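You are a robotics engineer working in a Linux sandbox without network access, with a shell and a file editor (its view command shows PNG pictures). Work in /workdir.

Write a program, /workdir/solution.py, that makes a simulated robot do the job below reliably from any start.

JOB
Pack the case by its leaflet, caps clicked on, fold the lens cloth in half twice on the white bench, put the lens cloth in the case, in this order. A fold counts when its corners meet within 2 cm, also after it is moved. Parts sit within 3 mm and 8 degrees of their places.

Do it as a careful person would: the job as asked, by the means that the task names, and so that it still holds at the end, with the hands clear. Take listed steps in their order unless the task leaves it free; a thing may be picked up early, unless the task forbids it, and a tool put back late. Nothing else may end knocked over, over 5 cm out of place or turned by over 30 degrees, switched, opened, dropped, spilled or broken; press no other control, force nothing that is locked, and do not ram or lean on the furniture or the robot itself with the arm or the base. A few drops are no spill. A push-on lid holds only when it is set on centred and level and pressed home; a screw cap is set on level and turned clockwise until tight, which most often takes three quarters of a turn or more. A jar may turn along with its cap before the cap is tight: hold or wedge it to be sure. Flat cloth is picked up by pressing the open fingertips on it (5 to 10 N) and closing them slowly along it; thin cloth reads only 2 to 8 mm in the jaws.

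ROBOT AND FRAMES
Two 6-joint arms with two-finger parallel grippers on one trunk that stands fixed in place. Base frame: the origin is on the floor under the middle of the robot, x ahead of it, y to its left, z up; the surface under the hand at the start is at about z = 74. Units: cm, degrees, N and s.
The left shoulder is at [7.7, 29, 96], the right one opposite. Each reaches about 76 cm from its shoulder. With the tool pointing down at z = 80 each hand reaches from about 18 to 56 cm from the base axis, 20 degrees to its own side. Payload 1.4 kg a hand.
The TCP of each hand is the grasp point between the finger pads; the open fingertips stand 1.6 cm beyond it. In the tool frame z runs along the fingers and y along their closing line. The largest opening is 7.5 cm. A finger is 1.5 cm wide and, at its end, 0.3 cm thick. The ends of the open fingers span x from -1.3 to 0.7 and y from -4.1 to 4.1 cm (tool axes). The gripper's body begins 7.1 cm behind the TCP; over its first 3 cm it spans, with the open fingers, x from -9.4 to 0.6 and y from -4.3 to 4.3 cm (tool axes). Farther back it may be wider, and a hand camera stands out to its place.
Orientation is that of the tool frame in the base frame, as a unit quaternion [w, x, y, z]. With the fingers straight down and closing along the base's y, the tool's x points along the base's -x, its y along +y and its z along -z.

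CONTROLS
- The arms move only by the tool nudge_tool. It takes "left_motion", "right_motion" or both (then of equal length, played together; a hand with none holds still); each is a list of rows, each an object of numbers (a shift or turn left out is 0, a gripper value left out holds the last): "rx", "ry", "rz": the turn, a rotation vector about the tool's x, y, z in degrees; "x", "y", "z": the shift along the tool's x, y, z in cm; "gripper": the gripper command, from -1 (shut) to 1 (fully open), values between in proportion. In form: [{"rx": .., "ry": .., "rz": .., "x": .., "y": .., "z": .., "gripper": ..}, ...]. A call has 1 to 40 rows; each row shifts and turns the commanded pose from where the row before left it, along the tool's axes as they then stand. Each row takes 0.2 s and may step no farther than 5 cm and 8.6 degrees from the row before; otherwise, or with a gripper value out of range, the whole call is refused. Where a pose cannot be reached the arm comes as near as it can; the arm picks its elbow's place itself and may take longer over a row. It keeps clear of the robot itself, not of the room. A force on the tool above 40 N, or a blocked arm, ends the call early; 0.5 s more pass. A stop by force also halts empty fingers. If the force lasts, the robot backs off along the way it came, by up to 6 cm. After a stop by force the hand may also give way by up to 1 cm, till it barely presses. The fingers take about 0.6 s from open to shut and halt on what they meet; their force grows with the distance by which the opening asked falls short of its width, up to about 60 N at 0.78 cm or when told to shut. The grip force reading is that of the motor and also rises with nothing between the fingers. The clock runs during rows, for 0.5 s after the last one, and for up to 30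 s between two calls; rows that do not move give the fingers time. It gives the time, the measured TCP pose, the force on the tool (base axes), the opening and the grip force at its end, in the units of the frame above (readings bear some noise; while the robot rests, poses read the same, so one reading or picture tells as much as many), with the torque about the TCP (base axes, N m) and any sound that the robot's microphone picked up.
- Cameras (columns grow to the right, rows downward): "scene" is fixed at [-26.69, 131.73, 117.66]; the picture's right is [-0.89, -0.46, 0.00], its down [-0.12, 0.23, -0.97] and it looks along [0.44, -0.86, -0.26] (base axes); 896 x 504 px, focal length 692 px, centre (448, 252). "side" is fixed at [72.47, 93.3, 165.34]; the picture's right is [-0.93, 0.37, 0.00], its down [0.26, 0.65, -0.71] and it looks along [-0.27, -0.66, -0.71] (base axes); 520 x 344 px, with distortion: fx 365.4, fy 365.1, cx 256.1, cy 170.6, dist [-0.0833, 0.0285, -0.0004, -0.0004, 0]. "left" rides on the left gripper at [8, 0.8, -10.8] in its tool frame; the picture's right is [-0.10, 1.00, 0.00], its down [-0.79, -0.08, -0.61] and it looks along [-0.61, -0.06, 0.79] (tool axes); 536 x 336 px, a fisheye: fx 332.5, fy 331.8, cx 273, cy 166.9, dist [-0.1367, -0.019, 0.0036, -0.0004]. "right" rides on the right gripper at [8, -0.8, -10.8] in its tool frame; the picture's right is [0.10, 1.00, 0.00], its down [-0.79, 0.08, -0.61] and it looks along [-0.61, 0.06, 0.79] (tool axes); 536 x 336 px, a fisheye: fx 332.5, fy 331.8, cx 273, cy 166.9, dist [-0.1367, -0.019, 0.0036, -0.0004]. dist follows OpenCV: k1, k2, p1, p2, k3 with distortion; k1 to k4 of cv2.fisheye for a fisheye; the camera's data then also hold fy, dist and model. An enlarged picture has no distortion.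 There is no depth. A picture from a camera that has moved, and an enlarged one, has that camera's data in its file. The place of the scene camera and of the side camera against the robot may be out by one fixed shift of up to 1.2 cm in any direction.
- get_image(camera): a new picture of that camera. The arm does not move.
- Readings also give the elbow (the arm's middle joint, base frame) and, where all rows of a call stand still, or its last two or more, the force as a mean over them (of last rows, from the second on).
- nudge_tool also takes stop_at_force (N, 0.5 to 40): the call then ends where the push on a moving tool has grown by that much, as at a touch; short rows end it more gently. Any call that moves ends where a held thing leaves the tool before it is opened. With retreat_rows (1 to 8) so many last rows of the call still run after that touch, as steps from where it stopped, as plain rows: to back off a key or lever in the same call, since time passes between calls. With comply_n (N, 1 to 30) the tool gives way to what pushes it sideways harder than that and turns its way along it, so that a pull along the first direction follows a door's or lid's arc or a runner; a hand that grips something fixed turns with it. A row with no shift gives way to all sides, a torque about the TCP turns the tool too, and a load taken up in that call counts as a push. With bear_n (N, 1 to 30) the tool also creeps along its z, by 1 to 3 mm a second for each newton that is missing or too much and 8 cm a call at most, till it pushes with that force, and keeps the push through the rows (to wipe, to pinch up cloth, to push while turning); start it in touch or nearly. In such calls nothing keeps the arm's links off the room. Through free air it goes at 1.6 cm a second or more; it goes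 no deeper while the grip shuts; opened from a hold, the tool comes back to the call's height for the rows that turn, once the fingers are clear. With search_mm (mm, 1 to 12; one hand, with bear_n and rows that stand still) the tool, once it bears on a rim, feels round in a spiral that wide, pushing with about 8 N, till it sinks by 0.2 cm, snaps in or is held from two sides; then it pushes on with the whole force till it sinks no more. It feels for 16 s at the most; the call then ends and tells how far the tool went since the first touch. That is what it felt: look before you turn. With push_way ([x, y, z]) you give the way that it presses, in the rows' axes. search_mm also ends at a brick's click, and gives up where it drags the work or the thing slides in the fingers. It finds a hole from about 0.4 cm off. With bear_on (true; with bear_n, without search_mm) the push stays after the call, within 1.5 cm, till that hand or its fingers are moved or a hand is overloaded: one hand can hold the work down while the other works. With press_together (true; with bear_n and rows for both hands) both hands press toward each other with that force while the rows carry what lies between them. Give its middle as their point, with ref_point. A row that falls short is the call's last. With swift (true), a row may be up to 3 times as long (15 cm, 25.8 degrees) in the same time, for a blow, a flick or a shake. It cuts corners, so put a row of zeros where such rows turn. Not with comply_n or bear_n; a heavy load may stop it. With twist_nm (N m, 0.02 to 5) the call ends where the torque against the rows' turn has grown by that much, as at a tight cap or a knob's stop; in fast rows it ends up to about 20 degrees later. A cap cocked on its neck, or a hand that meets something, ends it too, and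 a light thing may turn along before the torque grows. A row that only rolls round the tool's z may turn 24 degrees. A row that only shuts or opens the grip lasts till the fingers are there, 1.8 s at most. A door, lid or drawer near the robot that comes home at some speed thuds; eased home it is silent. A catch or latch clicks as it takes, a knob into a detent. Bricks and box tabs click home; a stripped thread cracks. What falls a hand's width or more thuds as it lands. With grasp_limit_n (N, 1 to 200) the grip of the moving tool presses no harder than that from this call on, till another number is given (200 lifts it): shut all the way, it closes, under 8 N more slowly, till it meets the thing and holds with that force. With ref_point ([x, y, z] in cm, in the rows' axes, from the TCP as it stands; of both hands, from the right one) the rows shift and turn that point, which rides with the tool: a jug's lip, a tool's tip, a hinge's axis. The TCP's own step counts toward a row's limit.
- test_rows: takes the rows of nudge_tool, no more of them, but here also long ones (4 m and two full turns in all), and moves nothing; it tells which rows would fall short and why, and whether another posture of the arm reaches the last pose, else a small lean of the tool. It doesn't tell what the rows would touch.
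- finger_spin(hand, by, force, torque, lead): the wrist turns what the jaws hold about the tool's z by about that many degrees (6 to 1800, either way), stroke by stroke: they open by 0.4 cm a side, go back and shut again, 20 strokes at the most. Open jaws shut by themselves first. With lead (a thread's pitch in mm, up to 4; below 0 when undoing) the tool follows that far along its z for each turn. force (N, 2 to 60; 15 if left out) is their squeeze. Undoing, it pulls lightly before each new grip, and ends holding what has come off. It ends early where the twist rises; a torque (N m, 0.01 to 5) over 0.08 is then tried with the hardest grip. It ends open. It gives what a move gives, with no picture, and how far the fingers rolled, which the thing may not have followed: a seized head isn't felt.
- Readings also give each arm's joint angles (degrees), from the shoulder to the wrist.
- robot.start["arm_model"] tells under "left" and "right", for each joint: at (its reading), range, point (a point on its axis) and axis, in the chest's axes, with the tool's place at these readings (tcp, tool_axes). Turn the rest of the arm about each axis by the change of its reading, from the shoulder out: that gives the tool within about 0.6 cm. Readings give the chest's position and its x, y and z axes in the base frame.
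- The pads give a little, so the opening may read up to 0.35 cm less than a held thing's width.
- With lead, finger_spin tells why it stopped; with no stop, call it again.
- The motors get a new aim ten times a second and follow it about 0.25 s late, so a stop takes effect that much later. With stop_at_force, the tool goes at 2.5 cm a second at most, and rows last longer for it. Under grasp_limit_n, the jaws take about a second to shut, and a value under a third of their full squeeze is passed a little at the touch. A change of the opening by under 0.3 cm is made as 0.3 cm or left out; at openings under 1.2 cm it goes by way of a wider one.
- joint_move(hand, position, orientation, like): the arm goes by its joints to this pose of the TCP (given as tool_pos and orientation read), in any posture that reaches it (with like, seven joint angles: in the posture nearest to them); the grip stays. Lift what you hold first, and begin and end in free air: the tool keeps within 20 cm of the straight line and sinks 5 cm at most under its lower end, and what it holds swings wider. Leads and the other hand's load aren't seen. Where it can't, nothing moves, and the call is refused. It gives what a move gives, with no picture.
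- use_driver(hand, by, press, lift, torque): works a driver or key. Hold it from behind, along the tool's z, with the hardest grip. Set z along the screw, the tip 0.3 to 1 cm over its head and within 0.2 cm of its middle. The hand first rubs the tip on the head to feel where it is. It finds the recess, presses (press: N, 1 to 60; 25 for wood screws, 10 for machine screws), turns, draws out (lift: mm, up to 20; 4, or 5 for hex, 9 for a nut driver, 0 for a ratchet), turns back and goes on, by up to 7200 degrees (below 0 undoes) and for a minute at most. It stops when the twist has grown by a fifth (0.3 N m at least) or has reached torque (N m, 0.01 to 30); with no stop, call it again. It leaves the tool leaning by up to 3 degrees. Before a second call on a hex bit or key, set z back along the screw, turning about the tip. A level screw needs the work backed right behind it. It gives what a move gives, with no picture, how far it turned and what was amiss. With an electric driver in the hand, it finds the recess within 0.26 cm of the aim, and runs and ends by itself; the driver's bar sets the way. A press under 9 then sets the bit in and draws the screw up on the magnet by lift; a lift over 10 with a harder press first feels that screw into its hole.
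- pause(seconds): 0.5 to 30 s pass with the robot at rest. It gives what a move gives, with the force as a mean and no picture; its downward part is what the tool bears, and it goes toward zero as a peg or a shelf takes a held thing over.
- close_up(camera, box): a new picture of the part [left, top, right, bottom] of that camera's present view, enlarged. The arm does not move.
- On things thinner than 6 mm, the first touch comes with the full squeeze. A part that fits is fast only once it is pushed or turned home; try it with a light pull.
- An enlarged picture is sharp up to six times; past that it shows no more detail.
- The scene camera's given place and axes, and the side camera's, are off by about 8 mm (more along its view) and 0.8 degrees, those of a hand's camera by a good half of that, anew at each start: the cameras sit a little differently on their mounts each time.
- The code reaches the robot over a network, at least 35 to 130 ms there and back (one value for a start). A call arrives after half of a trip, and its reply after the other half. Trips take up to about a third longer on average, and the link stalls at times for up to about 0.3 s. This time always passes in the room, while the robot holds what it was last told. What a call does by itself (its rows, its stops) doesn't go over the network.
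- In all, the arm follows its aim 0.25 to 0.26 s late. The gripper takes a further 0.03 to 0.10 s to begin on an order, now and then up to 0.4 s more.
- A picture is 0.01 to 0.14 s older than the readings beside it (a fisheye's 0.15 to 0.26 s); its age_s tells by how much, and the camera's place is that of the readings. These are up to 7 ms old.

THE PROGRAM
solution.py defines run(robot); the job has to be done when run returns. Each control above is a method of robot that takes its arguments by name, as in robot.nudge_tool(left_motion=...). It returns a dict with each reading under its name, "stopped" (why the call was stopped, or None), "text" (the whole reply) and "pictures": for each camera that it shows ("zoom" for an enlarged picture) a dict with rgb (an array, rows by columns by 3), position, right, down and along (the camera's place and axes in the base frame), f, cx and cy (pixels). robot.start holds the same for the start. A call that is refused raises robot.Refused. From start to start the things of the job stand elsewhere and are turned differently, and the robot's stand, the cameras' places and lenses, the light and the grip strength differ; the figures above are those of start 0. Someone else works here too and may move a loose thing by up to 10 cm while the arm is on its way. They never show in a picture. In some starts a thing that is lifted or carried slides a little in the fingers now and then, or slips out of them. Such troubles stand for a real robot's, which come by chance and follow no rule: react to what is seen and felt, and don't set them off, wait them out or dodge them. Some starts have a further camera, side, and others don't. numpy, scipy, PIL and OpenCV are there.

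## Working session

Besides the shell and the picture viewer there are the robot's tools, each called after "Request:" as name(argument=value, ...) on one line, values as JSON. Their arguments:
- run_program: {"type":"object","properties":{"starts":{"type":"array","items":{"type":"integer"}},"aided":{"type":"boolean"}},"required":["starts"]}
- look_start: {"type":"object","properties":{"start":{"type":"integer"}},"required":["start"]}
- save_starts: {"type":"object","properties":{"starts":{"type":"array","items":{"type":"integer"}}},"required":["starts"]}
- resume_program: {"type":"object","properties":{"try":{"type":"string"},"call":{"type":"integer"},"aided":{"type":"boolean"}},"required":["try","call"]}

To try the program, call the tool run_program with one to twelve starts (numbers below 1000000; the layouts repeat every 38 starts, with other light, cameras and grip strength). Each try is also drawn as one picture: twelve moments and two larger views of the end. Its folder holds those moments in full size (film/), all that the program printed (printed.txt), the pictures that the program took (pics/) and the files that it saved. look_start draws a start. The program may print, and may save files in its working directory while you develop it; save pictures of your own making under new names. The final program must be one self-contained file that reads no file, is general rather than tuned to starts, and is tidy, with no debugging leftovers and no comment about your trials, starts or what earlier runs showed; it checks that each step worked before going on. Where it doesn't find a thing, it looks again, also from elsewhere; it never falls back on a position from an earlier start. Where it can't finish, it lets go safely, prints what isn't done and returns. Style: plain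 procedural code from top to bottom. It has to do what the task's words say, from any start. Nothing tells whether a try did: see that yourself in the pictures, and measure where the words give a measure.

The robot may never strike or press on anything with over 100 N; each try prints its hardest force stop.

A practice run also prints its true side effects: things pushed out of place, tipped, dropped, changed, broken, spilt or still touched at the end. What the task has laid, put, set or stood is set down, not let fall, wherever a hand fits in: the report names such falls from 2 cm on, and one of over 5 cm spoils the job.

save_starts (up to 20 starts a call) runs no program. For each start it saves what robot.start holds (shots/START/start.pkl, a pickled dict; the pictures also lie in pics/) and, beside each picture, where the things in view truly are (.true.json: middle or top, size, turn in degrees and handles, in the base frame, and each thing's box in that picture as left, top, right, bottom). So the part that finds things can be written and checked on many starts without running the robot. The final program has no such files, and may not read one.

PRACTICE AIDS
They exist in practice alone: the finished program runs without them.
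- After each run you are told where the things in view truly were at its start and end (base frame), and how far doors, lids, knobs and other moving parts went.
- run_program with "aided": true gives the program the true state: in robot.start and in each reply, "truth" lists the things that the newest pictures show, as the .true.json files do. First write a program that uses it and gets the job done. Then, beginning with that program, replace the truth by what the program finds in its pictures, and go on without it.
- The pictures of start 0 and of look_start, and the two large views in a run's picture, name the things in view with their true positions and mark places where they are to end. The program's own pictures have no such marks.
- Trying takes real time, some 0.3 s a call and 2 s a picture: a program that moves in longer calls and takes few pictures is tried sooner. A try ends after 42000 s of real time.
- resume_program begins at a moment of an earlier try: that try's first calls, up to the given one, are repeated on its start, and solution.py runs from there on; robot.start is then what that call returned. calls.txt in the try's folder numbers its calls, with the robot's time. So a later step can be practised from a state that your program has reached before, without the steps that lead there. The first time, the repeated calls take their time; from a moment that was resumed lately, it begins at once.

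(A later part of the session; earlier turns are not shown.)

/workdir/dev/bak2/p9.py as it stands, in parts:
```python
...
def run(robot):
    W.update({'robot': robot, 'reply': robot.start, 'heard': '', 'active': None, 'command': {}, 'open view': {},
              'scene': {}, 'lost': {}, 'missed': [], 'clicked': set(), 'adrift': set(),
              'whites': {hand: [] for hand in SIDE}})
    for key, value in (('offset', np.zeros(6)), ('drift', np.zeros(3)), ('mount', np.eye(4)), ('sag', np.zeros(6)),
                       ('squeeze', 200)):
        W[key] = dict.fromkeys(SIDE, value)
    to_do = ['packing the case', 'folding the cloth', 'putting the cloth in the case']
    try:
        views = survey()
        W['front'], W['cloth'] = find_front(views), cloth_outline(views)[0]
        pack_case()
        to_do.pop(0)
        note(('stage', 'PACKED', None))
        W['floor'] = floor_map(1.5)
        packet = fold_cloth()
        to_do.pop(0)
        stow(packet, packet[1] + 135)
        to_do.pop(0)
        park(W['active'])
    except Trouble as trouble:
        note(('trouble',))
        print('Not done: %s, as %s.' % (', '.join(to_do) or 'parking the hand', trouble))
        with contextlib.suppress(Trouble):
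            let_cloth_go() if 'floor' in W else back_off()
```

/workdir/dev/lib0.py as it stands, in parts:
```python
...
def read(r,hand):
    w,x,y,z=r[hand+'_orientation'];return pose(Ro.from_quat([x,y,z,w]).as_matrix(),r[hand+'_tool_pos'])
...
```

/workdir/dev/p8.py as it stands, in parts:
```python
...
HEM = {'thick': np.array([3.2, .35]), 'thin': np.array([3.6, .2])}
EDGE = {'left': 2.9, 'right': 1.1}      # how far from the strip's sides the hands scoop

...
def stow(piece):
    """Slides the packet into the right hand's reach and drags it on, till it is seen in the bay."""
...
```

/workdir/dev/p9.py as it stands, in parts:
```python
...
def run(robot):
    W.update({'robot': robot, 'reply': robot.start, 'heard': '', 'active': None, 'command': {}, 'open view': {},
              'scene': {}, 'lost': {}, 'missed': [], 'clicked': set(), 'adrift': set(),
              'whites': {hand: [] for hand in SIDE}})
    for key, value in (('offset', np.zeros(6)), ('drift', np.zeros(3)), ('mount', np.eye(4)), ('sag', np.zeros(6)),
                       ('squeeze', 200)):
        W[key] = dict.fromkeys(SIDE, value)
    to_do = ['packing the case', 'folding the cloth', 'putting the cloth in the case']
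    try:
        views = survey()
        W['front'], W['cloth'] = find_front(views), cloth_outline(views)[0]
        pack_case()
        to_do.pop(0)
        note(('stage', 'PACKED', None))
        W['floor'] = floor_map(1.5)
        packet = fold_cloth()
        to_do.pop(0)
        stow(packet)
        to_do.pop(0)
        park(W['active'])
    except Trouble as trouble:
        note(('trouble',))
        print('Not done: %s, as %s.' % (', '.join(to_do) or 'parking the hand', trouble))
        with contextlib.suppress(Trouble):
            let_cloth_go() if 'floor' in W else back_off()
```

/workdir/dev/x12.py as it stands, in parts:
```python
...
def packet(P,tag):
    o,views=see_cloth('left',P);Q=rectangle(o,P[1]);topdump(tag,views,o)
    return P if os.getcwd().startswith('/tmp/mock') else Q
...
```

```bash
cd /workdir/dev; sed -n '/^def flat_costs/,/^def view_from_above/p' p8.py; echo ======; sed -n '/^# -* bringing the folded/,$p' p8_v16.py; echo =====; diff <(sed -n '1,/bringing the folded/p' p8_v16.py) <(sed -n '1,/bringing the folded/p' p8.py) | head -150
```

```text
def flat_costs(middles, line, width, length):
    """For each middle of the flat cloth, the cost of folding it there; it must not hang over the bench's edge."""
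    room = middles[..., 0] - abs(direction(line)) @ [width, length] / 2 - W['front']
    return both_cost(middles, line, width - 2 * INSET, HOVER) + np.exp(-room / 1.2) / 2


def bring_near(piece, effort):
    """Slides the flat cloth to where both hands reach the ends of its midline, if that is worth the effort."""
    middle, line, width, length = piece
    options = [(flat_costs(*piece)[0] - effort, middle, line)]
    for goal_line in range(70, 111, 10):
        middles = free_places(goal_line, width - 1, length - 1, 1.5)
        gap = middles[:, 1] - abs(direction(goal_line)) @ [length, width] / 2 - W['scene']['case'][1, 3] - CASE_HALF[1]
        cost = flat_costs(middles, goal_line, width, length) + norm(middles - middle) / 40 + np.exp(-gap / 1.5)
        options += [(c + abs(goal_line - line) / 100, m, goal_line) for c, m in zip(cost, middles)]
    goal, goal_line = cheapest(options, 'reach the cloth with both hands')
    note(('aim', 'near', piece, goal, goal_line, W['front']))
    if goal is not middle:
        slide(piece, goal, goal_line)
    return goal is not middle


# ---------------------------------------------------------------- folding

def pose_to_see(hand, down, places):
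    """The pose nearest to a hover over down at which the hand's camera shows most of the ground around the places."""
    view, wrist = W['open view'][hand], shift(-4.4, 0, -24)
    around = np.vstack([grid_points([x - 1.6, x + 1.6], [y - 1.6, y + 1.6]) for x, y in places])
    options = []
    for tilt, height, _ in grid_points(np.arange(0, 36, 5), np.arange(7, 20)):
        T = shift(z=height) @ down @ wrist @ twist([0, 0, 0, 0, tilt, 0]) @ inv(wrist)
        cloud = apply(T, hand_points(4))
        if (T @ TIP)[2, 3] > BENCH + 5.5 and (cloud[:, 2] > on_map(W['floor'], cloud) + 1.5).all():
            hidden = ~usable(view, project(view, apply(view['tool'] @ inv(T), around)))
            options.append((hidden.sum() + tilt / 25 + height / 15 + np.maximum(1 - joint_room(hand, T), 0), T))
    return cheapest(options, 'look at the cloth')[0]


def upright_lean(hand, place, yaw, fence):
    return UPRIGHT[lean_costs(hand, way_points(place, 0, HOVER), yaw, UPRIGHT, fence=fence)[0].sum(0).argmin()]


def view_from_above(hand, down, places):
======
# ---------------------------------------------------------------- bringing the folded cloth into the case

NIP = 2.5       # how far from the closed corner the fingertips pinch
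TRAIL = 10.0    # how far behind the fingertips lies the point about which the dragged cloth turns
LANE = -21.0    # the x, in the case's frame, along which it passes the case


def drag_way(place, course, reach):
    """Points of the fingertips and courses that draw the cloth along the front of the case and slantwise into the bay.

    The cloth's middle is reach behind the fingertips.
    """
    case = W['scene']['case']
    slant = direction(45)
    pivot = apply(inv(case), np.r_[place - TRAIL * direction(course), BENCH])[:2]
    stations = [(LANE, min(pivot[1] - 8, CASE_HALF[1] + 12)), BAY_MIDDLE + LANE * slant / slant[0],
                BAY_MIDDLE - (TRAIL - reach + .8) * slant]
    stations = stations[2 if pivot[1] - pivot[0] < BAY_MIDDLE[1] + 4 else 1 if pivot[1] < CASE_HALF[1] + 14 else 0:]
    pivots, courses = [pivot], [course - bearing(case[:, 0])]
    for station in stations:
        turn = (bearing(station - pivots[-1]) - courses[-1] + 180) % 360 - 180
        swing, run = 1 + int(abs(turn) / 9), 1 + int(norm(station - pivots[-1]) / 2)
        pivots += [pivots[-1]] * swing + list(np.linspace(pivots[-1], station, run + 1)[1:])
        courses += list(courses[-1] + turn * np.minimum(np.arange(1, swing + run + 1) / swing, 1))
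    xy = np.array(pivots) + TRAIL * direction(np.array(courses))
    outside = (abs(xy) - CASE_HALF).max(1)
    heights = np.interp(outside, [4, 8], [CASE_RIM + 1.5, 1.6])
    return apply(case, np.c_[xy, heights]), np.array(courses) + bearing(case[:, 0])


def plan_drag(points, courses):
    """The hand, its pose for the pinch and its poses along as much of the way as is best done with one hold."""
    holds = []
    for hand in SIDE:
        for flip in (0, 180):
            along = np.array([lean_costs(hand, p[None], c + flip, LEANS, (0, 20, 0))[0] for p, c in zip(points, courses)])
            take = np.array([lean_costs(hand, way_points(p[:2], 0, HOVER), c + flip, UPRIGHT, (0, 20, 0))[0].mean(0)
                             for p, c in zip(points, courses)]) + (UPRIGHT[:, 0] / 12) ** 2 + 9 * (points[:, 2:] > BENCH + 2)
            holds.append((hand, flip, along, take))
    rest = np.zeros(len(points))
    for i in range(len(points) - 2, -1, -1):
        options = [(2 + take[i].min() + np.maximum.accumulate(along[i:].min(1))[1:] + rest[i + 1:], hand, flip, along, take)
                   for hand, flip, along, take in holds]
        cost, hand, flip, along, take = min(options, key=lambda option: option[0].min())
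        rest[i] = cost.min()
    cheapest([(rest[0] - 4,)], 'bring the cloth to the case')
    poses = [leaning(p, c + flip, LEANS[k])[0] for p, c, k in zip(points[:cost.argmin() + 2], courses, along.argmin(1))]
    return hand, leaning(np.r_[points[0, :2], BENCH], courses[0] + flip, UPRIGHT[take[0].argmin()])[0], poses


def drag(hand, down, poses):
    """Pinches the cloth at the pose down and draws it through the poses, as far as it stays in the fingers."""
    land(hand, down, 6, 5)
    if pinch([hand], 6):
        return
    note('nipped')
    way = sum((path_to(A, B, 1.5, 5) for A, B in zip([tool_now(hand)] + poses, poses)), [])
    for i in range(0, len(way), 12):
        if not follow({hand: way[i:i + 12]}) or opening(hand) < .08:
            return
        note('dragged')
    glide(hand, shift(z=BENCH + 1.2 - fingertips(hand)[2]) @ tool_now(hand), .6)


def stow(piece, course):
    """Draws the folded cloth by its closed corner, which points along the course, till it is seen in the bay."""
    for _ in range(7):
        middle, line, width, length = piece
        reach = np.hypot(width, length) / 2 - NIP
        place = middle + reach * direction(course)
        points, courses = drag_way(place, course, reach)
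        hand, down, poses = plan_drag(points, courses)
        note(('drag', hand, place, course, heading(down), len(poses), len(points)))
        use(hand)
        travel(hand, shift(z=7) @ down, 6)
        corner = place + NIP * direction(course)
        seen = see_corner(look(hand), corner, course, 4, .7)
        drag(hand, down if seen is None else shift(*seen - corner) @ down, poses[1:])
        course = courses[norm(points[:, :2] - fingertips(hand)[:2]).argmin()]
        piece = fingertips(hand)[:2] - reach * direction(course), course + 45, width, length
        unpinch([hand], 4.5)
        note('left')
        piece = rectangle(see_cloth(hand, piece), course + 45)
        course = piece[1] - 45
        note(('aim', 'bay', apply(inv(W['scene']['case']), [*piece[0], BENCH])[:2] - BAY_MIDDLE, piece[1:]))
        if max(piece[2:]) > 1.5 * max(width, length):
            raise Trouble('the cloth has come unfolded')
        if (abs(apply(inv(W['scene']['case']), [*piece[0], BENCH])[:2] - BAY_MIDDLE) < 3).all():
            return
    raise Trouble('the cloth does not get into the bay')


=====
17,18d16
< # Scooping: the opening, how far beyond the cloth's edge the sweeping finger lands, and the lean onto that finger.
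< GAPE, STAND, TILT = 5.9, 2.1, 4.0
22c20
< HEM = {'thick': np.array([2.55, .45]), 'thin': np.array([2.95, .25])}
---
> HEM = {'thick': np.array([3.2, .35]), 'thin': np.array([3.6, .2])}
155,158c153,156
< def land(hand, down, width, force):
<     """Presses the open fingertips on the cloth at the pose."""
<     glide(hand, shift(z=.8) @ down, 1.5, width)
<     settle(hand, shift(z=.8) @ down, within=(.15, .15, .4, .7, .7, 3))
---
> def land(hand, down, width, force, start=(0, 0, .8)):
>     """Presses the open fingertips on the cloth at the pose, coming straight from a start that is given from there."""
>     glide(hand, shift(*start) @ down, 1.5, width)
>     settle(hand, shift(*start) @ down, within=(.15, .15, .4, .7, .7, 3))
185,186c183,187
< def scoop(downs, inward):
<     """Gathers all layers at an edge of the cloth: one finger sweeps in over the bench while the other stays on the cloth."""
---
> def scoop(downs, inward, width, tilt):
>     """Gathers all layers at an edge of the cloth: one finger sweeps in over the bench while the other stays on the cloth.
> 
>     The hands lean onto the sweeping finger by the tilt.
>     """
189c190
<         land(hand, pose(rot(TILT * np.r_[inward[1], -inward[0], 0]), tip) @ shift(*-tip) @ down, GAPE, 6)
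---
>         land(hand, pose(rot(tilt * np.r_[inward[1], -inward[0], 0]), tip) @ shift(*-tip) @ down, width, 6)
191c192
<     return pinch(downs, GAPE, inward)
---
>     return pinch(downs, width, inward)
210c211
<     """Draws the flat cloth over the bench under both fingertips, till its middle lies at the goal."""
---
>     """Draws the cloth over the bench under both fingertips, till its middle lies at the goal."""
232c233,234
<     follow({hand: path_to(tool_now(hand), shift(*lag) @ poses[-1], least=8)}, bear_n=3)
---
>     follow({hand: path_to(tool_now(hand), shift(*unit(lag) * min(norm(lag), 2)) @ poses[-1], least=8)}, bear_n=3)
>     note(('aim', 'slide', hand, piece, goal, goal_line, (poses[0] @ TIP)[:2, 3] - middle, lag, (poses[-1] @ TIP)[:2, 3] - fingertips(hand)[:2]))
242,243c244,245
< def bring_near(piece):
<     """Slides the flat cloth to where both hands reach the ends of its midline; tells whether that was needed."""
---
> def bring_near(piece, effort):
>     """Slides the flat cloth to where both hands reach the ends of its midline, if that is worth the effort."""
245c247
<     options = [(flat_costs(*piece)[0] - .8, middle, line)]
---
>     options = [(flat_costs(*piece)[0] - effort, middle, line)]
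248c250,251
<         cost = flat_costs(middles, goal_line, width, length) + norm(middles - middle) / 40
---
>         gap = middles[:, 1] - abs(direction(goal_line)) @ [length, width] / 2 - W['scene']['case'][1, 3] - CASE_HALF[1]
>         cost = flat_costs(middles, goal_line, width, length) + norm(middles - middle) / 40 + np.exp(-gap / 1.5)
379c382
<     ends = line_ends(spots(piece, -1, 0) + [GAPE / 2 - STAND, (EDGE['right'] - EDGE['left']) / 2] @ axes, line, width - sum(EDGE.values()))
---
>     ends = line_ends(spots(piece, -1, 0) + [.85, (EDGE['right'] - EDGE['left']) / 2] @ axes, line, width - sum(EDGE.values()))
390c393
<         empty = scoop(downs, axes[0])
---
>         empty = scoop(downs, axes[0], 5.9, 4)
406,411c409,414
< def smooth_hem(laid, axes):
<     """Lets go of the rolled hem and unrolls it: one finger holds the cloth down behind it while the other opens over it."""
<     unpinch(laid, 2, 1.5)
<     follow({hand: [shift(z=z) @ tool_now(hand) for z in (.7, 1.4, 2.3, 3.5)] for hand in laid}, 3.5)
<     note('free2')
<     skim = rot(-4 * np.r_[axes[1], 0])
---
> def stroke(laid, axes, back, run, height):
>     """Sets the fingers down back from each pose and opens the front one over the hem while the other holds the cloth.
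> 
>     They come down from the height over the length of the run, and on the way they brush the top layer forward.
>     """
>     skim, start = rot(-4 * np.r_[axes[1], 0]), np.r_[-run * axes[0], height]
413,416c416,419
<         back = np.r_[(T @ TIP)[:2, 3] - 3 * axes[0], BENCH]
<         down = pose(skim @ tool(back, *heading(T))[:3, :3], back) @ inv(TIP)
<         glide(hand, shift(z=5) @ down, 1.5, 1.2)
<         land(hand, down, 1.2, 4)
---
>         place = np.r_[(T @ TIP)[:2, 3] - back * axes[0], BENCH]
>         down = pose(skim @ tool(place, *heading(T))[:3, :3], place) @ inv(TIP)
>         glide(hand, shift(*start[:2], 5) @ down, 1.5, 1.2)
>         land(hand, down, 1.2, 4, start)
419a423
>     lift(laid, 7)
422a427,435
> def smooth_hem(laid, axes):
>     """Lets go of the rolled hem and unrolls it; at the loose corners the top layer is then brushed up to the next."""
>     unpinch(laid, 2, 1.5)
>     follow({hand: [shift(z=z) @ tool_now(hand) for z in (.7, 1.4, 2.3, 3.5)] for hand in laid}, 3.5)
>     note('free2')
>     stroke(laid, axes, 3, 0, .8)
>     stroke({'left': laid['left']}, axes, 2.3, RUN, 1.7)
> 
> 
447d459
<     lift(SIDE, 7)
```

```bash
cd /workdir/dev; python3 - <<'E'
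a=open('p8.py').read();b=open('p8_v16.py').read()
k='# ---------------------------------------------------------------- bringing the folded'
a=a[:a.index(k)]+b[b.index(k):]
a=a.replace("np.array([3.2, .35]), 'thin': np.array([3.6, .2])","np.array([2.7, .45]), 'thin': np.array([3.1, .25])")
a=a.replace("EDGE = {'left': 2.9","RUN = 4.7                   # the length over which the top layer is brushed\nEDGE = {'left': 2.9")
open('p8.py','w').write(a)
p=open('p9.py').read().replace("stow(packet)","stow(packet, packet[1] + 135)");open('p9.py','w').write(p)
E
python3 dup.py; cat p7.py; cat z1.py y4.py y0.py; cat stg.py pw.py mc.py fl2.py
```

```text
dups [] unused []
# ---------------------------------------------------------------- seeing the cloth

CELL = .25
MAP_X, MAP_Y = np.arange(10, 95, CELL), np.arange(-55, 75, CELL)


def top_view(views, z=BENCH + .15):
    """The bench seen from above, put together from the views, and where any of them shows it."""
    places = grid_points(MAP_X, MAP_Y, z)
    total, sight = np.zeros((len(places), 3)), np.zeros(len(places))
    for view in views:
        pixels, eye = project(view, places), view['camera'][:3, 3] - places
        weight = usable(view, pixels) * (30 * eye[:, 2] / norm(eye) ** 2) ** 6
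        total += sample(view['image'], pixels) * weight[:, None]
        sight += weight
    return (total / (sight[:, None] + 1e-12)).reshape(len(MAP_X), len(MAP_Y), 3), sight.reshape(len(MAP_X), -1) > .003


def yellowness(colours):
    """1 for the cloth and 0 for the bench, in light and in shade."""
    red, green, blue = np.moveaxis(colours, -1, 0)
    return np.clip((1 - blue / (green + 1e-3)) / .55, 0, 1) * (green > .7 * red) * (red > .95 * green) * (red > .25)


def find_front(views):
    """The x at which the bench begins."""
    image, seen = top_view(views, BENCH)
    pale = (image.min(2) > .55) & (image.min(2) > .8 * image.max(2)) | (yellowness(image) > .5)
    span = abs(MAP_Y - W['scene']['case'][1, 3] - 10) < 40
    off = ((seen & ~pale)[:, span].sum(1) >= .7 * seen[:, span].sum(1))
    nearest = min(T[0, 3] for T in W['scene'].values())
    return MAP_X[off & (MAP_X < nearest)].max(initial=17) + 1


def cloth_outline(views):
    """Points around the largest yellow patch, and those of them beyond which nothing is seen."""
    image, seen = top_view(views)
    yellow = (seen & (yellowness(image) > .5)).astype(np.uint8)
    contours = cv2.findContours(cv2.morphologyEx(yellow, cv2.MORPH_OPEN, np.ones((3, 3))), cv2.RETR_EXTERNAL,
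                                cv2.CHAIN_APPROX_NONE)[0]
    contour = max(contours, key=cv2.contourArea, default=None)
    if contour is None or cv2.contourArea(contour) * CELL ** 2 < 35:
        return np.zeros((0, 2)), np.zeros((0, 2))
    columns, rows = contour[:, 0].T
    outline = np.c_[MAP_X[rows], MAP_Y[columns]]
    return outline, outline[cv2.erode(seen.astype(np.uint8), np.ones((5, 5)))[rows, columns] == 0]


def rectangle(outline, line=90):
    """The smallest rectangle around the points: middle, the axis nearest to the line, width along it, and length."""
    (x, y), sizes, angle = cv2.minAreaRect(outline.astype(np.float32))
    k = round((line - angle) / 90)
    return np.array([x, y]), angle + 90 * k, sizes[k % 2] - .5, sizes[1 - k % 2] - .5


def spots(piece, ahead, across):
    """Points of a rectangle, by shares of its half length and half width."""
    middle, line, width, length = piece
    return (middle + np.multiply.outer(ahead, direction(line - 90)) * length / 2
            + np.multiply.outer(across, direction(line)) * width / 2)


def see_cloth(hand, piece):
    """Looks at the cloth, which is thought to be this rectangle, till all of its outline is seen."""
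    views, need = [], np.ones(8)
    targets = spots(piece, [-1, -1, -1, 0, 1, 1, 1, 0], [-1, 0, 1, 1, 1, 0, -1, -1])
    for attempt in range(8):
        hand, T, worth = best_view([hand] if attempt < 4 else SIDE, np.c_[targets, np.full(len(need), BENCH)], need)
        use(hand)
        travel(hand, T, FULL_OPEN)
        views.append(look(hand))
        outline, unsure = cloth_outline(views)
        if len(unsure) < .01 * len(outline):
            return outline
        need = need * (1 - .8 * worth)
        if len(unsure):
            unsure = unsure[::1 + len(unsure) // 8]
            targets = np.vstack([targets, unsure + 3 * unit(unsure - outline.mean(0))])
            need = np.r_[need / 3, np.ones(len(unsure))]
    raise Trouble('the cloth is not in plain sight')


def see_edge(view, start, along, inward):
    """How far inward of the stretch from start to start + along the view shows an edge of the cloth, or None."""
    across = np.arange(-3, 3.01, .05)
    places = start + np.linspace(0, 1, 15)[:, None, None] * along + across[:, None] * inward
    pixels = project(view, np.dstack([places, np.full(places.shape[:2], BENCH + .15)]))
    yellow, seen = yellowness(sample(view['image'], pixels)), usable(view, pixels)
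    steps = np.where(seen[:, 12:] & seen[:, :-12], yellow[:, 12:] - yellow[:, :-12], 0)
    found = [np.average(across[6:-6], weights=np.maximum(s - .7 * s.max(), 0)) for s in steps if s.max() > .5]
    return np.median(found) if len(found) > 3 else None


def see_corner(view, place, course, leg=1.5, height=.15):
    """The corner of the cloth that lies near the place and points along the course, or None if it is hidden.

    It is the corner of the right angle that just holds the cloth's tip, over legs of the given length.
    """
    steps = np.arange(-3 - leg, 4, .05)
    places = place + steps[:, None, None] * direction(course - 45) + steps[:, None] * direction(course + 45)
    pixels = project(view, np.dstack([places, np.full(places.shape[:2], BENCH + height)]))
    seen = usable(view, pixels)
    yellow = ((yellowness(sample(view['image'], pixels)) > .5) & seen).astype(np.uint8)
    cells = np.argwhere(cv2.morphologyEx(yellow, cv2.MORPH_OPEN, np.ones((5, 5))))
    if not len(cells):
        return None
    i, j = cells[cells.sum(1) > cells.sum(1).max() - leg / .05].max(0)
    plain = 10 < min(i, j) and max(i, j) < len(steps) - 6 and seen[norm(places - places[i, j]) < .7].all()
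    return places[i, j] if plain else None


def cloth_share(view, place, reach):
    """How much of the bench within reach of the place the view shows to be cloth."""
    pixels = project(view, grid_points(*(np.linspace(-reach, reach, 9) + place[:, None])))
    return (usable(view, pixels) & (yellowness(sample(view['image'], pixels)) > .5)).mean()





FR={};H=['left'];MOCK=os.getcwd().startswith('/tmp/mock');CC=[None]
_call3=call
def call(tool_name,**a):
    r=_call3(tool_name,**a)
    for t in r.get('truth',[]):
        if t['name']=='lens cloth' and 'own_corners' in t: CC[0]=(len(CALLS),np.array(t['own_corners']));CALLS[-1]['corners']=CC[0][1]
    return r
def tc(): return CC[0][1] if CC[0] and CC[0][0]==len(CALLS) else true_cloth() if 'truth' in W['robot'].start and not MOCK else None
def st(tag,pic=False):
    r=tc()
    if r is None: return
    u=FR.get('u',np.array([1.,0]))
    if FR.get('follow'): u=direction(bearing(fingertips(W['active'])[:2]-r[:,:2].mean(0))+135)
    M=np.c_[u,[-u[1],u[0]]];o=r[2,:2] if FR.get('follow') or 'o' not in FR else FR['o'];c=(r[:,:2]-o)@M;d=norm(r[:,None]-r[None])
    tp=[np.r_[(fingertips(h)[:2]-o)@M,fingertips(h)[2]-74].round(1) for h in (['left'] if not FR.get('follow') else [W['active']])]
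    log(f'{tag:7s} u',c[:,0].round(1),'v',c[:,1].round(1),'z',(r[:,2]-74).round(1),'max',d.max().round(1),'w',opening('left'),opening('right'),*tp,len(CALLS))
    if pic: scenepic(tag,r.mean(0)+[-4,-6,2],half=(85,50))
    return r
def gaps(r): return '%.1f/%.1f'%(norm(r[:,None]-r[None]).max(),norm((r[:,None]-r[None])[...,:2]).max())
_note1=note
def note(tag):
    if type(tag)==tuple:
        if tag[0]=='stage':
            log('STAGE',tag[1],'call',len(CALLS),W['reply']['time_s'],round(time.time()-T0),tag[2]);dump()
            if tag[1]=='PACKED' and 'truth' in W['robot'].start and not MOCK: verdict()
            c=tc()
            if tag[1]=='STRIP' and c is not None: c=c[:,:2];FR.update(u=unit(c[0]+c[3]-c[1]-c[2]),o=c[2]);st('strip')
            if tag[1]=='PACKET': FR['follow']=1
        elif tag[0]=='scoop':
            _,t,ends,way=tag;way=np.r_[way,0];r=tc();c=np.zeros((4,3)) if r is None else np.c_[(r[:,:2]-FR['o'])@np.c_[FR['u'],[-FR['u'][1],FR['u'][0]]],r[:,2]-74]
            log('  ',t,*['| %.1f %.1f %.1f'%((fingertips(h)-(ends[h]@TIP)[:3,3])@way+opening(h)/2,np.degrees(tool_now(h)[2,1]*np.sign(tool_now(h)[:3,1]@way)),opening(h)) for h in SIDE if h in ends],c[:,int(abs(way[1])>.7)].round(1),c[1:3,2].round(1))
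        elif tag[0] in('fold','drag','aim','cost') or tag[0]=='pair' and tag[1]>6: log(*tag)
        else: _note1(tag)
    elif tag.endswith('2') or tag in('nipped','left','dragged'):
        r=st(tag,tag in FR.get('pics',('rel2','end2')))
        if tag in('rel2','end2','left') and r is not None: print(tag,gaps(r),end=' ')
    elif tag=='rel':
        c=tc()
        if c is None: return
        U=unit((c[1]+c[2]-c[0]-c[3])[:2]);u,v=c[:,:2]@U,c[:,:2]@direction(bearing(U)-90)
        print('fold 1 gap %.1f %.1f shear %.1f %.1f'%(v[0]-v[3],v[1]-v[2],u[0]-u[3],u[1]-u[2]),end=' ')
T0=time.time()
if MOCK:
    def cloth_share(*a): return 0
    def pack_case(_p=pack_case):
        if os.environ.get('PACK'): return _p()
        for n in ORDER: W['scene'][n]=goal_of(n)
    def slide(piece,goal,goal_line,_s=slide): _s(piece,goal,goal_line);FR['slid']=(goal,goal_line)
    def see_cloth(hand,piece):
        if 'slid' in FR: piece=(*FR.pop('slid'),*piece[2:])
        if min(piece[2:])>18: piece=(*piece[:2],28.2,28.2)
        return spots((*piece[:2],piece[2]+.5,piece[3]+.5),np.array([-1,-1,1,1]),np.array([-1,1,1,-1]))
NAMES={'polish tin':'tin','eye loupe':'loupe','lens brush':'brush','dust blower':'blower','swab tube':'swab tube','lens cleaner':'cleaner','cleaner cap':'cleaner cap','swab cap':'swab cap','polish cap':'tin cap','blue case':'case','lens cloth':'cloth'}
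TRUE={};HELD={}
_call2=call
def call(tool_name,**a):
    r=_call2(tool_name,**a);now={NAMES[t['name']]:(np.array(t['centre']),t.get('tilt',0)) for t in r.get('truth',[]) if t['name'] in NAMES}
    CALLS[-1].update(true=now,sag=dict(W['sag']))
    for n,(c,tilt) in now.items():
        if n in TRUE and not(n==HELD.get('n') and min(W['squeeze'].values())<200) and (n!='cloth' and (norm(c-TRUE[n][0])>.45 or abs(tilt-TRUE[n][1])>5) or n=='cloth' and norm(c-TRUE[n][0])>1 and 'floor' not in W): log('  MOVED',len(CALLS),n,TRUE[n][0],c,tilt,who(4),who(5))
    TRUE.update(now);return r
_send=send
def send(*a,**k):
    ok=_send(*a,**k);CALLS[-1]['command']=dict(W['command']);CALLS[-1]['by']=who(2)+' '+who(3);return ok
_fit=fit;SH={}
def fit(views,name,guess,*a):
    r=_fit(views,name,guess,*a)
    if who()=='see_part':
        SH[name]=SH.get(name,[])+[round(r[1],2)]
        if who(3)=='pick': log(f'  fit v{views[0].get("id")} {r[1]:.2f} {r[2]}',between(guess,r[0])[:3])
    return r
_plan_move=plan_move
def plan_move(name):
    r=_plan_move(name);HELD['n']=name;log(len(CALLS),W['reply']['time_s'],'PLAN',name,r[0],'pitch',heading(r[1])[1].round(),'z',r[1][2,3].round(1),heading(r[2]@r[1]).round(),heading(r[3]@r[1]).round(),'' if r[3][2,3]>74 else r[3][:2,3]);return r
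def err(name,T):
    return (apply(T,[0,0,height_of(name)/2])-W['scene']['case'][:3,3]-(TRUE[name][0]-TRUE['case'][0]+[0,0,1.2])) if name in TRUE and 'case' in TRUE else np.zeros(3)
def tiltof(T): return round(np.degrees(np.arccos(min(T[2,2],1))))
_note0=note
def note(tag):
    k=tag[0]
    if k=='held':
        _,name,seen,goal,n=tag;log(f'  held c{len(CALLS)} v{len(VIEWS)-1} n{n}',*SH.pop(name,[])[:4],between(goal,seen)[:3],between(goal,seen)[3:5].round(),'err',err(name,seen),'tilt',TRUE.get(name,[0,0])[1],'grip',between(inv(HELD['g']),inv(W['grip']))[[0,2,4]].round(1))
    elif k=='up': HELD['g']=W['grip'];SH.clear()
    elif k=='down': pass
    elif k in('tap','rub'):
        _,hand,name,goal=tag;m=-(goal[:3,:3].T@miss_of(hand,goal,W['grip'])[:3]);log('   ',k,len(CALLS),m,*([round(TRUE[name][0][2]-SEAT[name],1),TRUE[name][1]] if name in TRUE else []))
    elif k=='search':
        if tag[2]>.3: log('  search',tag[1],round(tag[2],2),round(tag[3],2),tag[4],tag[5][:3,2:].T.ravel().round(1))
    elif k=='in': log('  IN',tag[2][2].round(2))
    elif k=='clicked': log(' ',*tag)
    elif k=='review':
        if tag[2]<.7: log('  review',tag[1],round(tag[2],2),tag[3])
    elif k=='seat': log(f'  seat v{len(VIEWS)-1}',tag[1],*SH.pop(tag[1],[])[-14:],*((between(goal_of(tag[1]),tag[2])[:5],'err',err(tag[1],tag[2]),TRUE.get(tag[1],[0,0])[1]) if tag[2] is not None else ['LOST']))
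    elif k=='trouble': log('  TROUBLE',traceback.format_exc().split('\n')[-2])
    else: _note0(tag)
SEAT={'tin':76.1,'loupe':76.3,'brush':78.3,'blower':79.1,'swab tube':77.9,'cleaner':78.6,'tin cap':77.5,'swab cap':81.2,'cleaner cap':82.0}
def verdict():
    T={}
    for cam in ('scene','left','right'): T.update({NAMES[t['name']]:t for t in W['robot'].get_image(camera=cam).get('truth',[]) if t['name'] in NAMES})
    if 'case' not in T: return
    C=pose(rot([0,0,T['case']['yaw']+90]),T['case']['centre']);bad=[]
    for n in ORDER:
        c,tilt=(np.array(T[n]['centre']),T[n]['tilt']) if n in T else TRUE[n];d=apply(inv(C),c)[:2]-POCKET[CAP[n][0] if n in CAP else n][:2]
        if norm(d)>.35 or abs(c[2]-SEAT[n])>.15 or tilt>5: bad.append((n,d.round(1).tolist(),round(float(c[2]-SEAT[n]),1),tilt))
    print('PACK',bad or 'OK');log('PACK',bad or 'OK')
def note(tag): pass
FR={};H=['left']
def uv(tag,pic=False):
    r=true_cloth();c=r[:,:2]-FR['o'];d=norm(r[:,None]-r[None])
    if pic: scenepic(tag,(r.mean(0)+fingertips(H[0]))/2)
    t=fingertips(H[0]);log(f'{tag:8s} u',(c@FR['u']).round(1),'v',(c@FR['v']).round(1),'z',(r[:,2]-74).round(1),'max',d.max().round(1),'w',opening(H[0]),'tip',np.r_[(t[:2]-FR['o'])@np.c_[FR['u'],FR['v']],t[2]-74].round(1));return r
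def scenepic(tag,at,cam=None,half=(110,95)):
    cam=cam or ('side' if 'side' in W['robot'].start.get('pictures',{}) and 0 else 'scene')
    p=W['robot'].get_image(camera=cam)['pictures'][cam];e=at-p['position'];u=p['cx']+p['f']*(e@p['right'])/(e@p['along']);v=p['cy']+p['f']*(e@p['down'])/(e@p['along']);h,w=p['rgb'].shape[:2];a,b=half;u=int(np.clip(u,a,w-a));v=int(np.clip(v,b,h-b))
    save(tag,W['robot'].close_up(camera=cam,box=[u-a,v-b,u+a,v+b])['pictures']['zoom']['rgb'][...,::-1])
def zoom(tag,r=7,back=2,hand=None):
    hand=hand or H[0];v=look(hand);z=close_look(v,apply(tool_now(hand),[back,0,1.0]),r);save(tag,(z['image']*z['white']).clip(0,255).astype(np.uint8)[...,::-1])
def touch(hand,down,force):
    glide(hand,shift(z=1.2)@down,1.5);settle(hand,shift(z=1.2)@down,within=(.2,.2,.4,.7,.7,3));glide(hand,shift(z=-.2)@down,.4);bear_down(hand,force);W['squeeze'][hand]=200
def sweep(hand,C,widths,offsets):
    return send({hand:[joints_for(hand,shift(*o)@C) for o in offsets]},widths)
"""per-stage corner mismatches: python3 stg.py run [run..]"""
import sys,glob,re,numpy as np
def rows(f):
    out={}
    for l in open(f):
        m=re.match(r'(\w+)\s+u \[(.*?)\] v \[(.*?)\] z \[(.*?)\] max (\S+) w (\S+) (\S+)(?: \[(.*?)\])?',l)
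        if m: out.setdefault(m[1],[]).append([np.array(m[i].split(),float) for i in (2,3,4)]+[float(m[5]),float(m[6]),float(m[7]),np.array((m[8] or '0 0 0').split(),float)])
    return out
def f(*a): return ' '.join(('%+.1f'%x).replace('0.','.') if abs(x)<.95 else '%+.1f'%x for x in a)
if __name__=='__main__':
  for r in sys.argv[1:]:
    for d in sorted(glob.glob('/workdir/runs/%s_*'%r)):
        try: R=rows(d+'/log.txt')
        except Exception: continue
        s=d.split('/')[-1].replace('_start',':')
        for t in ('strip','shut2','way2'):
            if t in R: u,v,z,*o=R[t][-1 if t=='shut2' else 0];s+=' |%s %s'%(t[:2],f(u[0]-u[3],v[0]-v[3]))+(' n %s'%f(v[1]-v[2]) if t=='strip' else ' z %.1f %.1f w %.2f %.2f'%(z[1],z[2],o[1],o[2]) if t=='shut2' else '')
        for t in ('rel2','end2'):
            if t in R:
                u,v,z,m,*o=R[t][0];s+=' |%s 03 %s 12 %s P %s z %.1f %.1f = %.1f'%(t[:3],f(u[0]-u[3],v[0]-v[3]),f(u[1]-u[2],v[1]-v[2]),f((u[1]+u[2]-u[0]-u[3])/2,(v[1]+v[2]-v[0]-v[3])/2),z[1],z[2],m) if t=='rel2' else ' > %.1f'%m
        print(s)
from stg import *
A=[]
for r in sys.argv[1:]:
    for d in sorted(glob.glob('/workdir/runs/%s_*'%r)):
        R=rows(d+'/log.txt');T=open(d+'/log.txt').read()
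        if 'rel2' not in R: continue
        s='%s w %.2f %.2f'%(d[-4:],*R['way2'][0][4:6]);u,v,z,*o=R['shut2'][-1];s+=' in '+f(float(re.findall(r'aim far.* (\S+)\n',T)[-1]))+' c-tip'
        for t in('shut2','way2','laid2'):
            u,v,z,*o=R[t][-1];s+=' '+f((v[1]+v[2])/2-o[3][1])
        s+=' tip-far '+f(o[3][1]-max(v[0],v[3]))+' ev '+f(v[0]-v[3])+' | Pv'
        for t in('laid2','free2','borne2','stroked2','rel2'):
            u,v,z,*o=R[t][0];s+=' '+f((v[1]+v[2]-v[0]-v[3])/2)
        s+=' | Pu'
        for t in('laid2','free2','borne2','stroked2','rel2'):
            u,v,z,*o=R[t][0];s+=' '+f((u[1]+u[2]-u[0]-u[3])/2)
        A.append(((v[1]+v[2]-v[0]-v[3])/2,s+' = %.1f'%o[0]))
for a in sorted(A): print(a[1])
import numpy as np
N=40000;R=np.random.default_rng(0)
def n(m,s): return m+s*R.standard_t(6,N)*.82
def sim(pu=.42,pv=.5,d=1.1,dd=.4,e=.65,de=.15,st=.32,z1=1.0,z2=1.25,g=.42,sd=.35,mu=.2):
    Pu,Pv,D,Dv,E,Ev=n(mu,pu),n(.15,pv),n(d,sd),n(-.2,.3),n(e,.3),n(.55,g);Z1,Z2=n(z1,.2),n(z2,.2);ok=True
    for k in range(2):
        c=np.array([[E/2,Ev/2,0*E+.08],[Pu+D/2,Pv+Dv/2,Z1],[Pu-D/2,Pv-Dv/2,Z2],[-E/2,-Ev/2,0*E]]);X=c[:,None]-c
        a,b=np.linalg.norm(X,axis=2),np.linalg.norm(X[:,:,:2],axis=2);i=np.arange(4)
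        ok=ok&(np.array([a.max((0,1)),b.max((0,1)),a[i,i-1].max(0),b[i,i-1].max(0)])<2)
        Pu,Pv,D,Dv,E,Ev=Pu+n(-st,st),Pv+n(-st,st),D+n(dd,st),Dv+n(-.6*st,.6*st),E+n(de,st/2),Ev+n(-st,st/2)
    return ok.mean(1).round(2)
print('            max3d maxxy adj3d adjxy')
for k,v in dict(now={},comb=dict(d=.3,mu=.1),nostow=dict(st=.1,dd=.1,de=0,mu=0),P=dict(pu=.25,pv=.3),z=dict(z1=.4,z2=.6),g=dict(g=.2),comb_nostow=dict(d=.3,st=.1,dd=.1,de=0,mu=0),comb_P=dict(d=.3,pu=.25,pv=.3,mu=.1),P_nostow=dict(pu=.25,pv=.3,st=.1,dd=.1,de=0,mu=0),all=dict(d=.3,pu=.25,pv=.3,st=.1,dd=.1,de=0,mu=0)).items(): print('%12s'%k,sim(**v))
from stg import *
for r in sys.argv[1:]:
    for d in sorted(glob.glob('/workdir/runs/%s_*'%r)):
        T=open(d+'/log.txt').read();R=rows(d+'/log.txt')
        if 'strip' not in R: continue
        u,v,z,*o=R['strip'][0];m=re.findall(r'^fold (.*)',T,re.M)[-1];fl=re.findall(r'STAGE FLAT.*array\(\[(.*?)\]\), (.*?), (.*?), (.*?)\)',T)[-1]
        s='%s L%-2d'%(d[-4:],int(d[-4:])%38)+' s,g,n '+f(u[0]-u[3],v[0]-v[3],v[1]-v[2])
        if 'rel2' in R: u,v,z,mx,*o=R['rel2'][0];s+=' w %.2f P %s = %.1f'%(R['way2'][0][4],f((u[1]+u[2]-u[0]-u[3])/2,(v[1]+v[2]-v[0]-v[3])/2),mx)
        print(s,'|',np.array(fl[0].split(','),float).round(),round(float(fl[1])),'|',re.sub(' +',' ',m),'again' if 'aim again' in T else '',*['N' for l in T.split('\n') if l.startswith(('aim left','aim right')) and 'None' in l])
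```

```bash
cd /workdir/dev; python3 stg.py 110 112 113; ls /workdir; ls /workdir/tries 2>/dev/null | tail -5
```

```text
110:3420 |st +.6 -.5 n -.4 |sh +.5 -.2 z 2.2 0.8 w 0.94 0.23 |wa +.4 -.2 |rel 03 +.3 +.1 12 +.6 -.6 P +.1 +.4 z 0.5 1.2 = 1.3
110:3421 |st -1.1 +3.6 n -.4 |sh -1.3 +3.7 z 0.5 1.4 w 0.21 0.42 |wa -1.3 +3.6 |rel 03 -1.3 +3.8 12 +1.4 -.2 P +.1 +2.1 z 1.0 0.6 = 4.3
110:3424 |st +.4 +.7 n +.4 |sh +.4 +.7 z 0.8 0.0 w 0.42 0.38 |wa +.6 +.8 |rel 03 +.7 +.9 12 +.8 +.1 P +.5 +.6 z 1.3 1.6 = 2.0
110:3425 |st +.4 +.3 n -.1 |sh +.4 +.3 z 0.4 0.0 w 0.51 0.37 |wa +.3 +.3 |rel 03 +.8 +.6 12 +1.1 -.3 P +.4 -.4 z 1.0 1.2 = 1.8
110:3426 |st +.1 +1.5 n +.0 |sh +.1 +1.5 z 0.6 0.0 w 0.47 0.43 |wa +.0 +1.5 |rel 03 +.3 +1.4 12 +1.2 -.1 P +.2 +1.3 z 0.8 1.4 = 2.5
110:3430 |st +.8 -.0 n +.0 |sh +.7 +.3 z 1.0 0.9 w 0.30 0.43 |wa +.7 +.8 |rel 03 +1.2 +.7 12 +1.3 +.0 P +.8 +.4 z 1.1 1.4 = 2.3
110:3431 |st +.3 +.5 n -.3 |sh +.3 +.5 z 0.4 0.2 w 0.38 0.42 |wa +.1 +.5 |rel 03 +.2 +.6 12 +.6 -.4 P +.1 +.0 z 1.1 1.3 = 1.3
110:3441 |st +.3 +.8 n +.0 |sh +.3 +.9 z 0.5 0.0 w 0.50 0.24 |wa +.1 +.8 |rel 03 +.3 +1.0 12 +1.0 -.1 P +.3 -.1 z 1.0 1.4 = 1.5
110:3444 |st +.4 +.5 n -.1 |sh +.2 +.6 z 0.2 0.0 w 0.44 0.36 |wa +.2 +.7 |rel 03 +.5 +.8 12 +.7 -.4 P +.5 -.4 z 1.2 1.5 = 1.6
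110:3448 |st +.5 +.6 n -.0 |sh +.4 +.6 z 0.3 0.0 w 0.48 0.45 |wa +.3 +.6 |rel 03 +1.1 +.7 12 +1.1 -.2 P +.1 +.2 z 1.1 1.5 = 1.6
110:3449 |st +.3 +.6 n -.0 |sh +.3 +.7 z 0.5 0.2 w 0.25 0.25 |wa +.0 +.7 |rel 03 +.3 +.7 12 +.9 -.5 P +1.3 -.8 z 0.9 1.2 = 2.3
110:3453 |st +.4 +.2 n -.2 |sh -.1 +1.1 z 0.9 0.1 w 0.23 0.26 |wa -.2 +1.2 |rel 03 +.0 +1.3 12 +.5 +.3 P +1.1 -.9 z 1.0 0.9 = 2.1
112:3500 |st +.6 +.3 n +.1 |sh +.6 +.3 z 3.0 0.2 w 0.22 0.40 |wa +.6 +.4 |rel 03 +1.3 +.3 12 +1.5 -1.1 P +.8 +.2 z 0.1 1.4 = 2.3
112:3507 |st +.2 +.7 n -.1 |sh +.3 +.8 z 0.2 0.0 w 0.45 0.26 |wa +.1 +.8 |rel 03 +.6 +1.0 12 +1.0 +.0 P +.4 +.1 z 1.1 1.4 = 1.7
112:3526 |st +.0 +.4 n -.3 |sh +.2 +.4 z 0.3 0.0 w 0.50 0.36 |wa +.0 +.4 |rel 03 +.7 +.6 12 +.9 -.2 P +.6 +.3 z 1.0 1.2 = 1.8
112:3538 |st +.5 +.6 n +.0 |sh +.5 +.5 z 0.6 0.0 w 0.49 0.39 |wa +.5 +.6 |rel 03 +.7 +.6 12 +.2 +.1 P -.0 +.7 z 1.2 1.4 = 1.7
112:3545 |st +.7 +.0 n +.2 |sh +.6 +.3 z 2.7 0.2 w 0.22 0.41 |wa +.5 +.3 |rel 03 +1.1 +.4 12 +.5 -.7 P +.8 -.6 z 0.4 1.1 = 1.7
112:3564 |st +.1 +.4 n -.2 |sh +.1 +.5 z 0.6 0.1 w 0.48 0.34 |wa +.1 +.5 |rel 03 +.2 +.6 12 +.9 -.4 P +.0 +.4 z 1.0 1.3 = 1.6
112:3576 |st +.7 +.0 n -.1 |sh +.4 +.5 z 2.9 0.2 w 0.26 0.24 |wa +.2 +.6 |rel 03 +.7 +.6 12 +.5 -.6 P +.8 +.0 z 0.3 1.0 = 1.4
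112:3583 |st +.7 +.3 n +.1 |sh +.5 +.2 z 3.0 0.1 w 0.22 0.41 |wa +.6 +.3 |rel 03 +1.3 +.3 12 +1.5 -.1 P +.0 +.4 z 0.3 1.2 = 1.7
112:3602 |st +.0 +.9 n -.3 |sh -1.0 +2.6 z 0.9 0.2 w 0.29 0.43 |wa -1.2 +2.5 |rel 03 -1.2 +2.4 12 +1.6 +.2 P +.0 +2.1 z 1.2 1.3 = 3.8
112:3614 |st +.6 +1.4 n +.0 |sh -.3 +1.8 z 3.8 0.7 w 0.22 0.42 |wa -.1 +1.8 |rel 03 +.3 +1.8 12 +1.3 -.8 P +.4 +1.7 z 0.2 0.9 = 3.2
112:3621 |st +.5 +.2 n +.1 |sh +.4 +.3 z 0.6 0.1 w 0.44 0.40 |wa +.4 +.4 |rel 03 +.8 +.4 12 +.5 +.0 P +.8 -.2 z 1.1 1.5 = 1.7
112:3640 |st +.4 +.0 n -.4 |sh +.3 +.0 z 0.4 0.0 w 0.27 0.27 |wa +.2 +.0 |rel 03 +.2 +.2 12 +.3 -.2 P +.2 +1.1 z 0.8 1.2 = 1.7
113:3686 |st +.0 +.8 n -.3 |sh +.0 +.9 z 0.5 1.3 w 0.19 0.80 |wa -.3 +.9 |rel 03 -.1 +.8 12 +1.0 -1.2 P -.5 +1.1 z 1.0 0.2 = 2.3
113:3689 |st -1.0 -.6 n -2.4 |sh -.7 -.7 z 0.1 0.0 w 0.22 0.18 |wa -.7 -.6 |rel 03 -.6 -.7 12 +1.8 -1.5 P -.3 +.0 z 1.2 1.1 = 2.4
113:3690 |st +.4 +.6 n -1.2 |sh -.2 +.8 z 0.6 0.0 w 0.34 0.28 |wa -.2 +.9 |rel 03 -.1 +.8 12 +.4 -1.4 P +.9 -.7 z 0.8 1.1 = 2.2
113:3692 |st -.2 +1.4 n -.3 |sh -.3 +1.3 z 0.7 0.6 w 0.30 0.24 |wa -.4 +1.3 |rel 03 -.4 +1.4 12 +1.7 -.6 P -.8 +1.7 z 0.9 0.2 = 3.3
113:3695 |st +.1 +.6 n -.2 |sh +.1 +.4 z 0.7 1.3 w 0.34 0.40 |wa +.0 +.4 |rel 03 +.3 +.5 12 +.3 -.2 P +.0 -.5 z 0.9 0.8 = 1.1
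113:3697 |st +.3 +.4 n -.0 |sh -.3 +1.5 z 0.5 0.2 w 0.45 0.43 |wa -.3 +1.6 |rel 03 +.0 +1.5 12 +1.3 +.1 P -.6 +.9 z 1.0 1.4 = 2.4
113:3705 |st +.0 +.9 n -.1 |sh -.2 +1.1 z 1.7 1.1 w 0.18 0.24 |wa -.3 +1.2 |rel 03 -.1 +1.1 12 +1.3 -1.1 P +.2 -1.1 z 0.5 0.6 = 2.4
113:3710 |st +.5 -.6 n +.0 |sh +.1 +.1 z 0.3 0.1 w 0.42 0.25 |wa +.1 +.2 |rel 03 +.2 +.3 12 +.6 -.3 P -.2 -.0 z 1.2 1.3 = 1.3
113:3714 |st +.4 +.4 n +.0 |sh +.3 +.4 z 0.4 0.1 w 0.49 0.40 |wa +.3 +.5 |rel 03 +.4 +.6 12 +.7 +.0 P -.4 -.1 z 0.9 1.3 = 1.5
113:3716 |st +.0 +1.0 n -.2 |sh -.1 +1.0 z 0.9 0.2 w 0.45 0.36 |wa +.0 +1.0 |rel 03 +.2 +1.0 12 +1.1 -.5 P -.4 +1.2 z 1.1 1.2 = 2.3
113:3717 |st +.7 -.1 n -.1 |sh +.5 +.1 z 1.1 0.1 w 0.20 0.37 |wa +.3 +1.1 |rel 03 +.4 +1.1 12 +1.3 +.1 P +.3 +.4 z 1.0 0.4 = 1.9
113:3719 |st +.3 +.1 n -.2 |sh +.3 +.3 z 0.3 0.0 w 0.41 0.45 |wa +.2 +.3 |rel 03 +.4 +.3 12 +.3 -.4 P +.6 -.8 z 0.9 1.2 = 1.6
__pycache__
dev
pics
runs
shots
solution.py
start0
summ.txt
v
```

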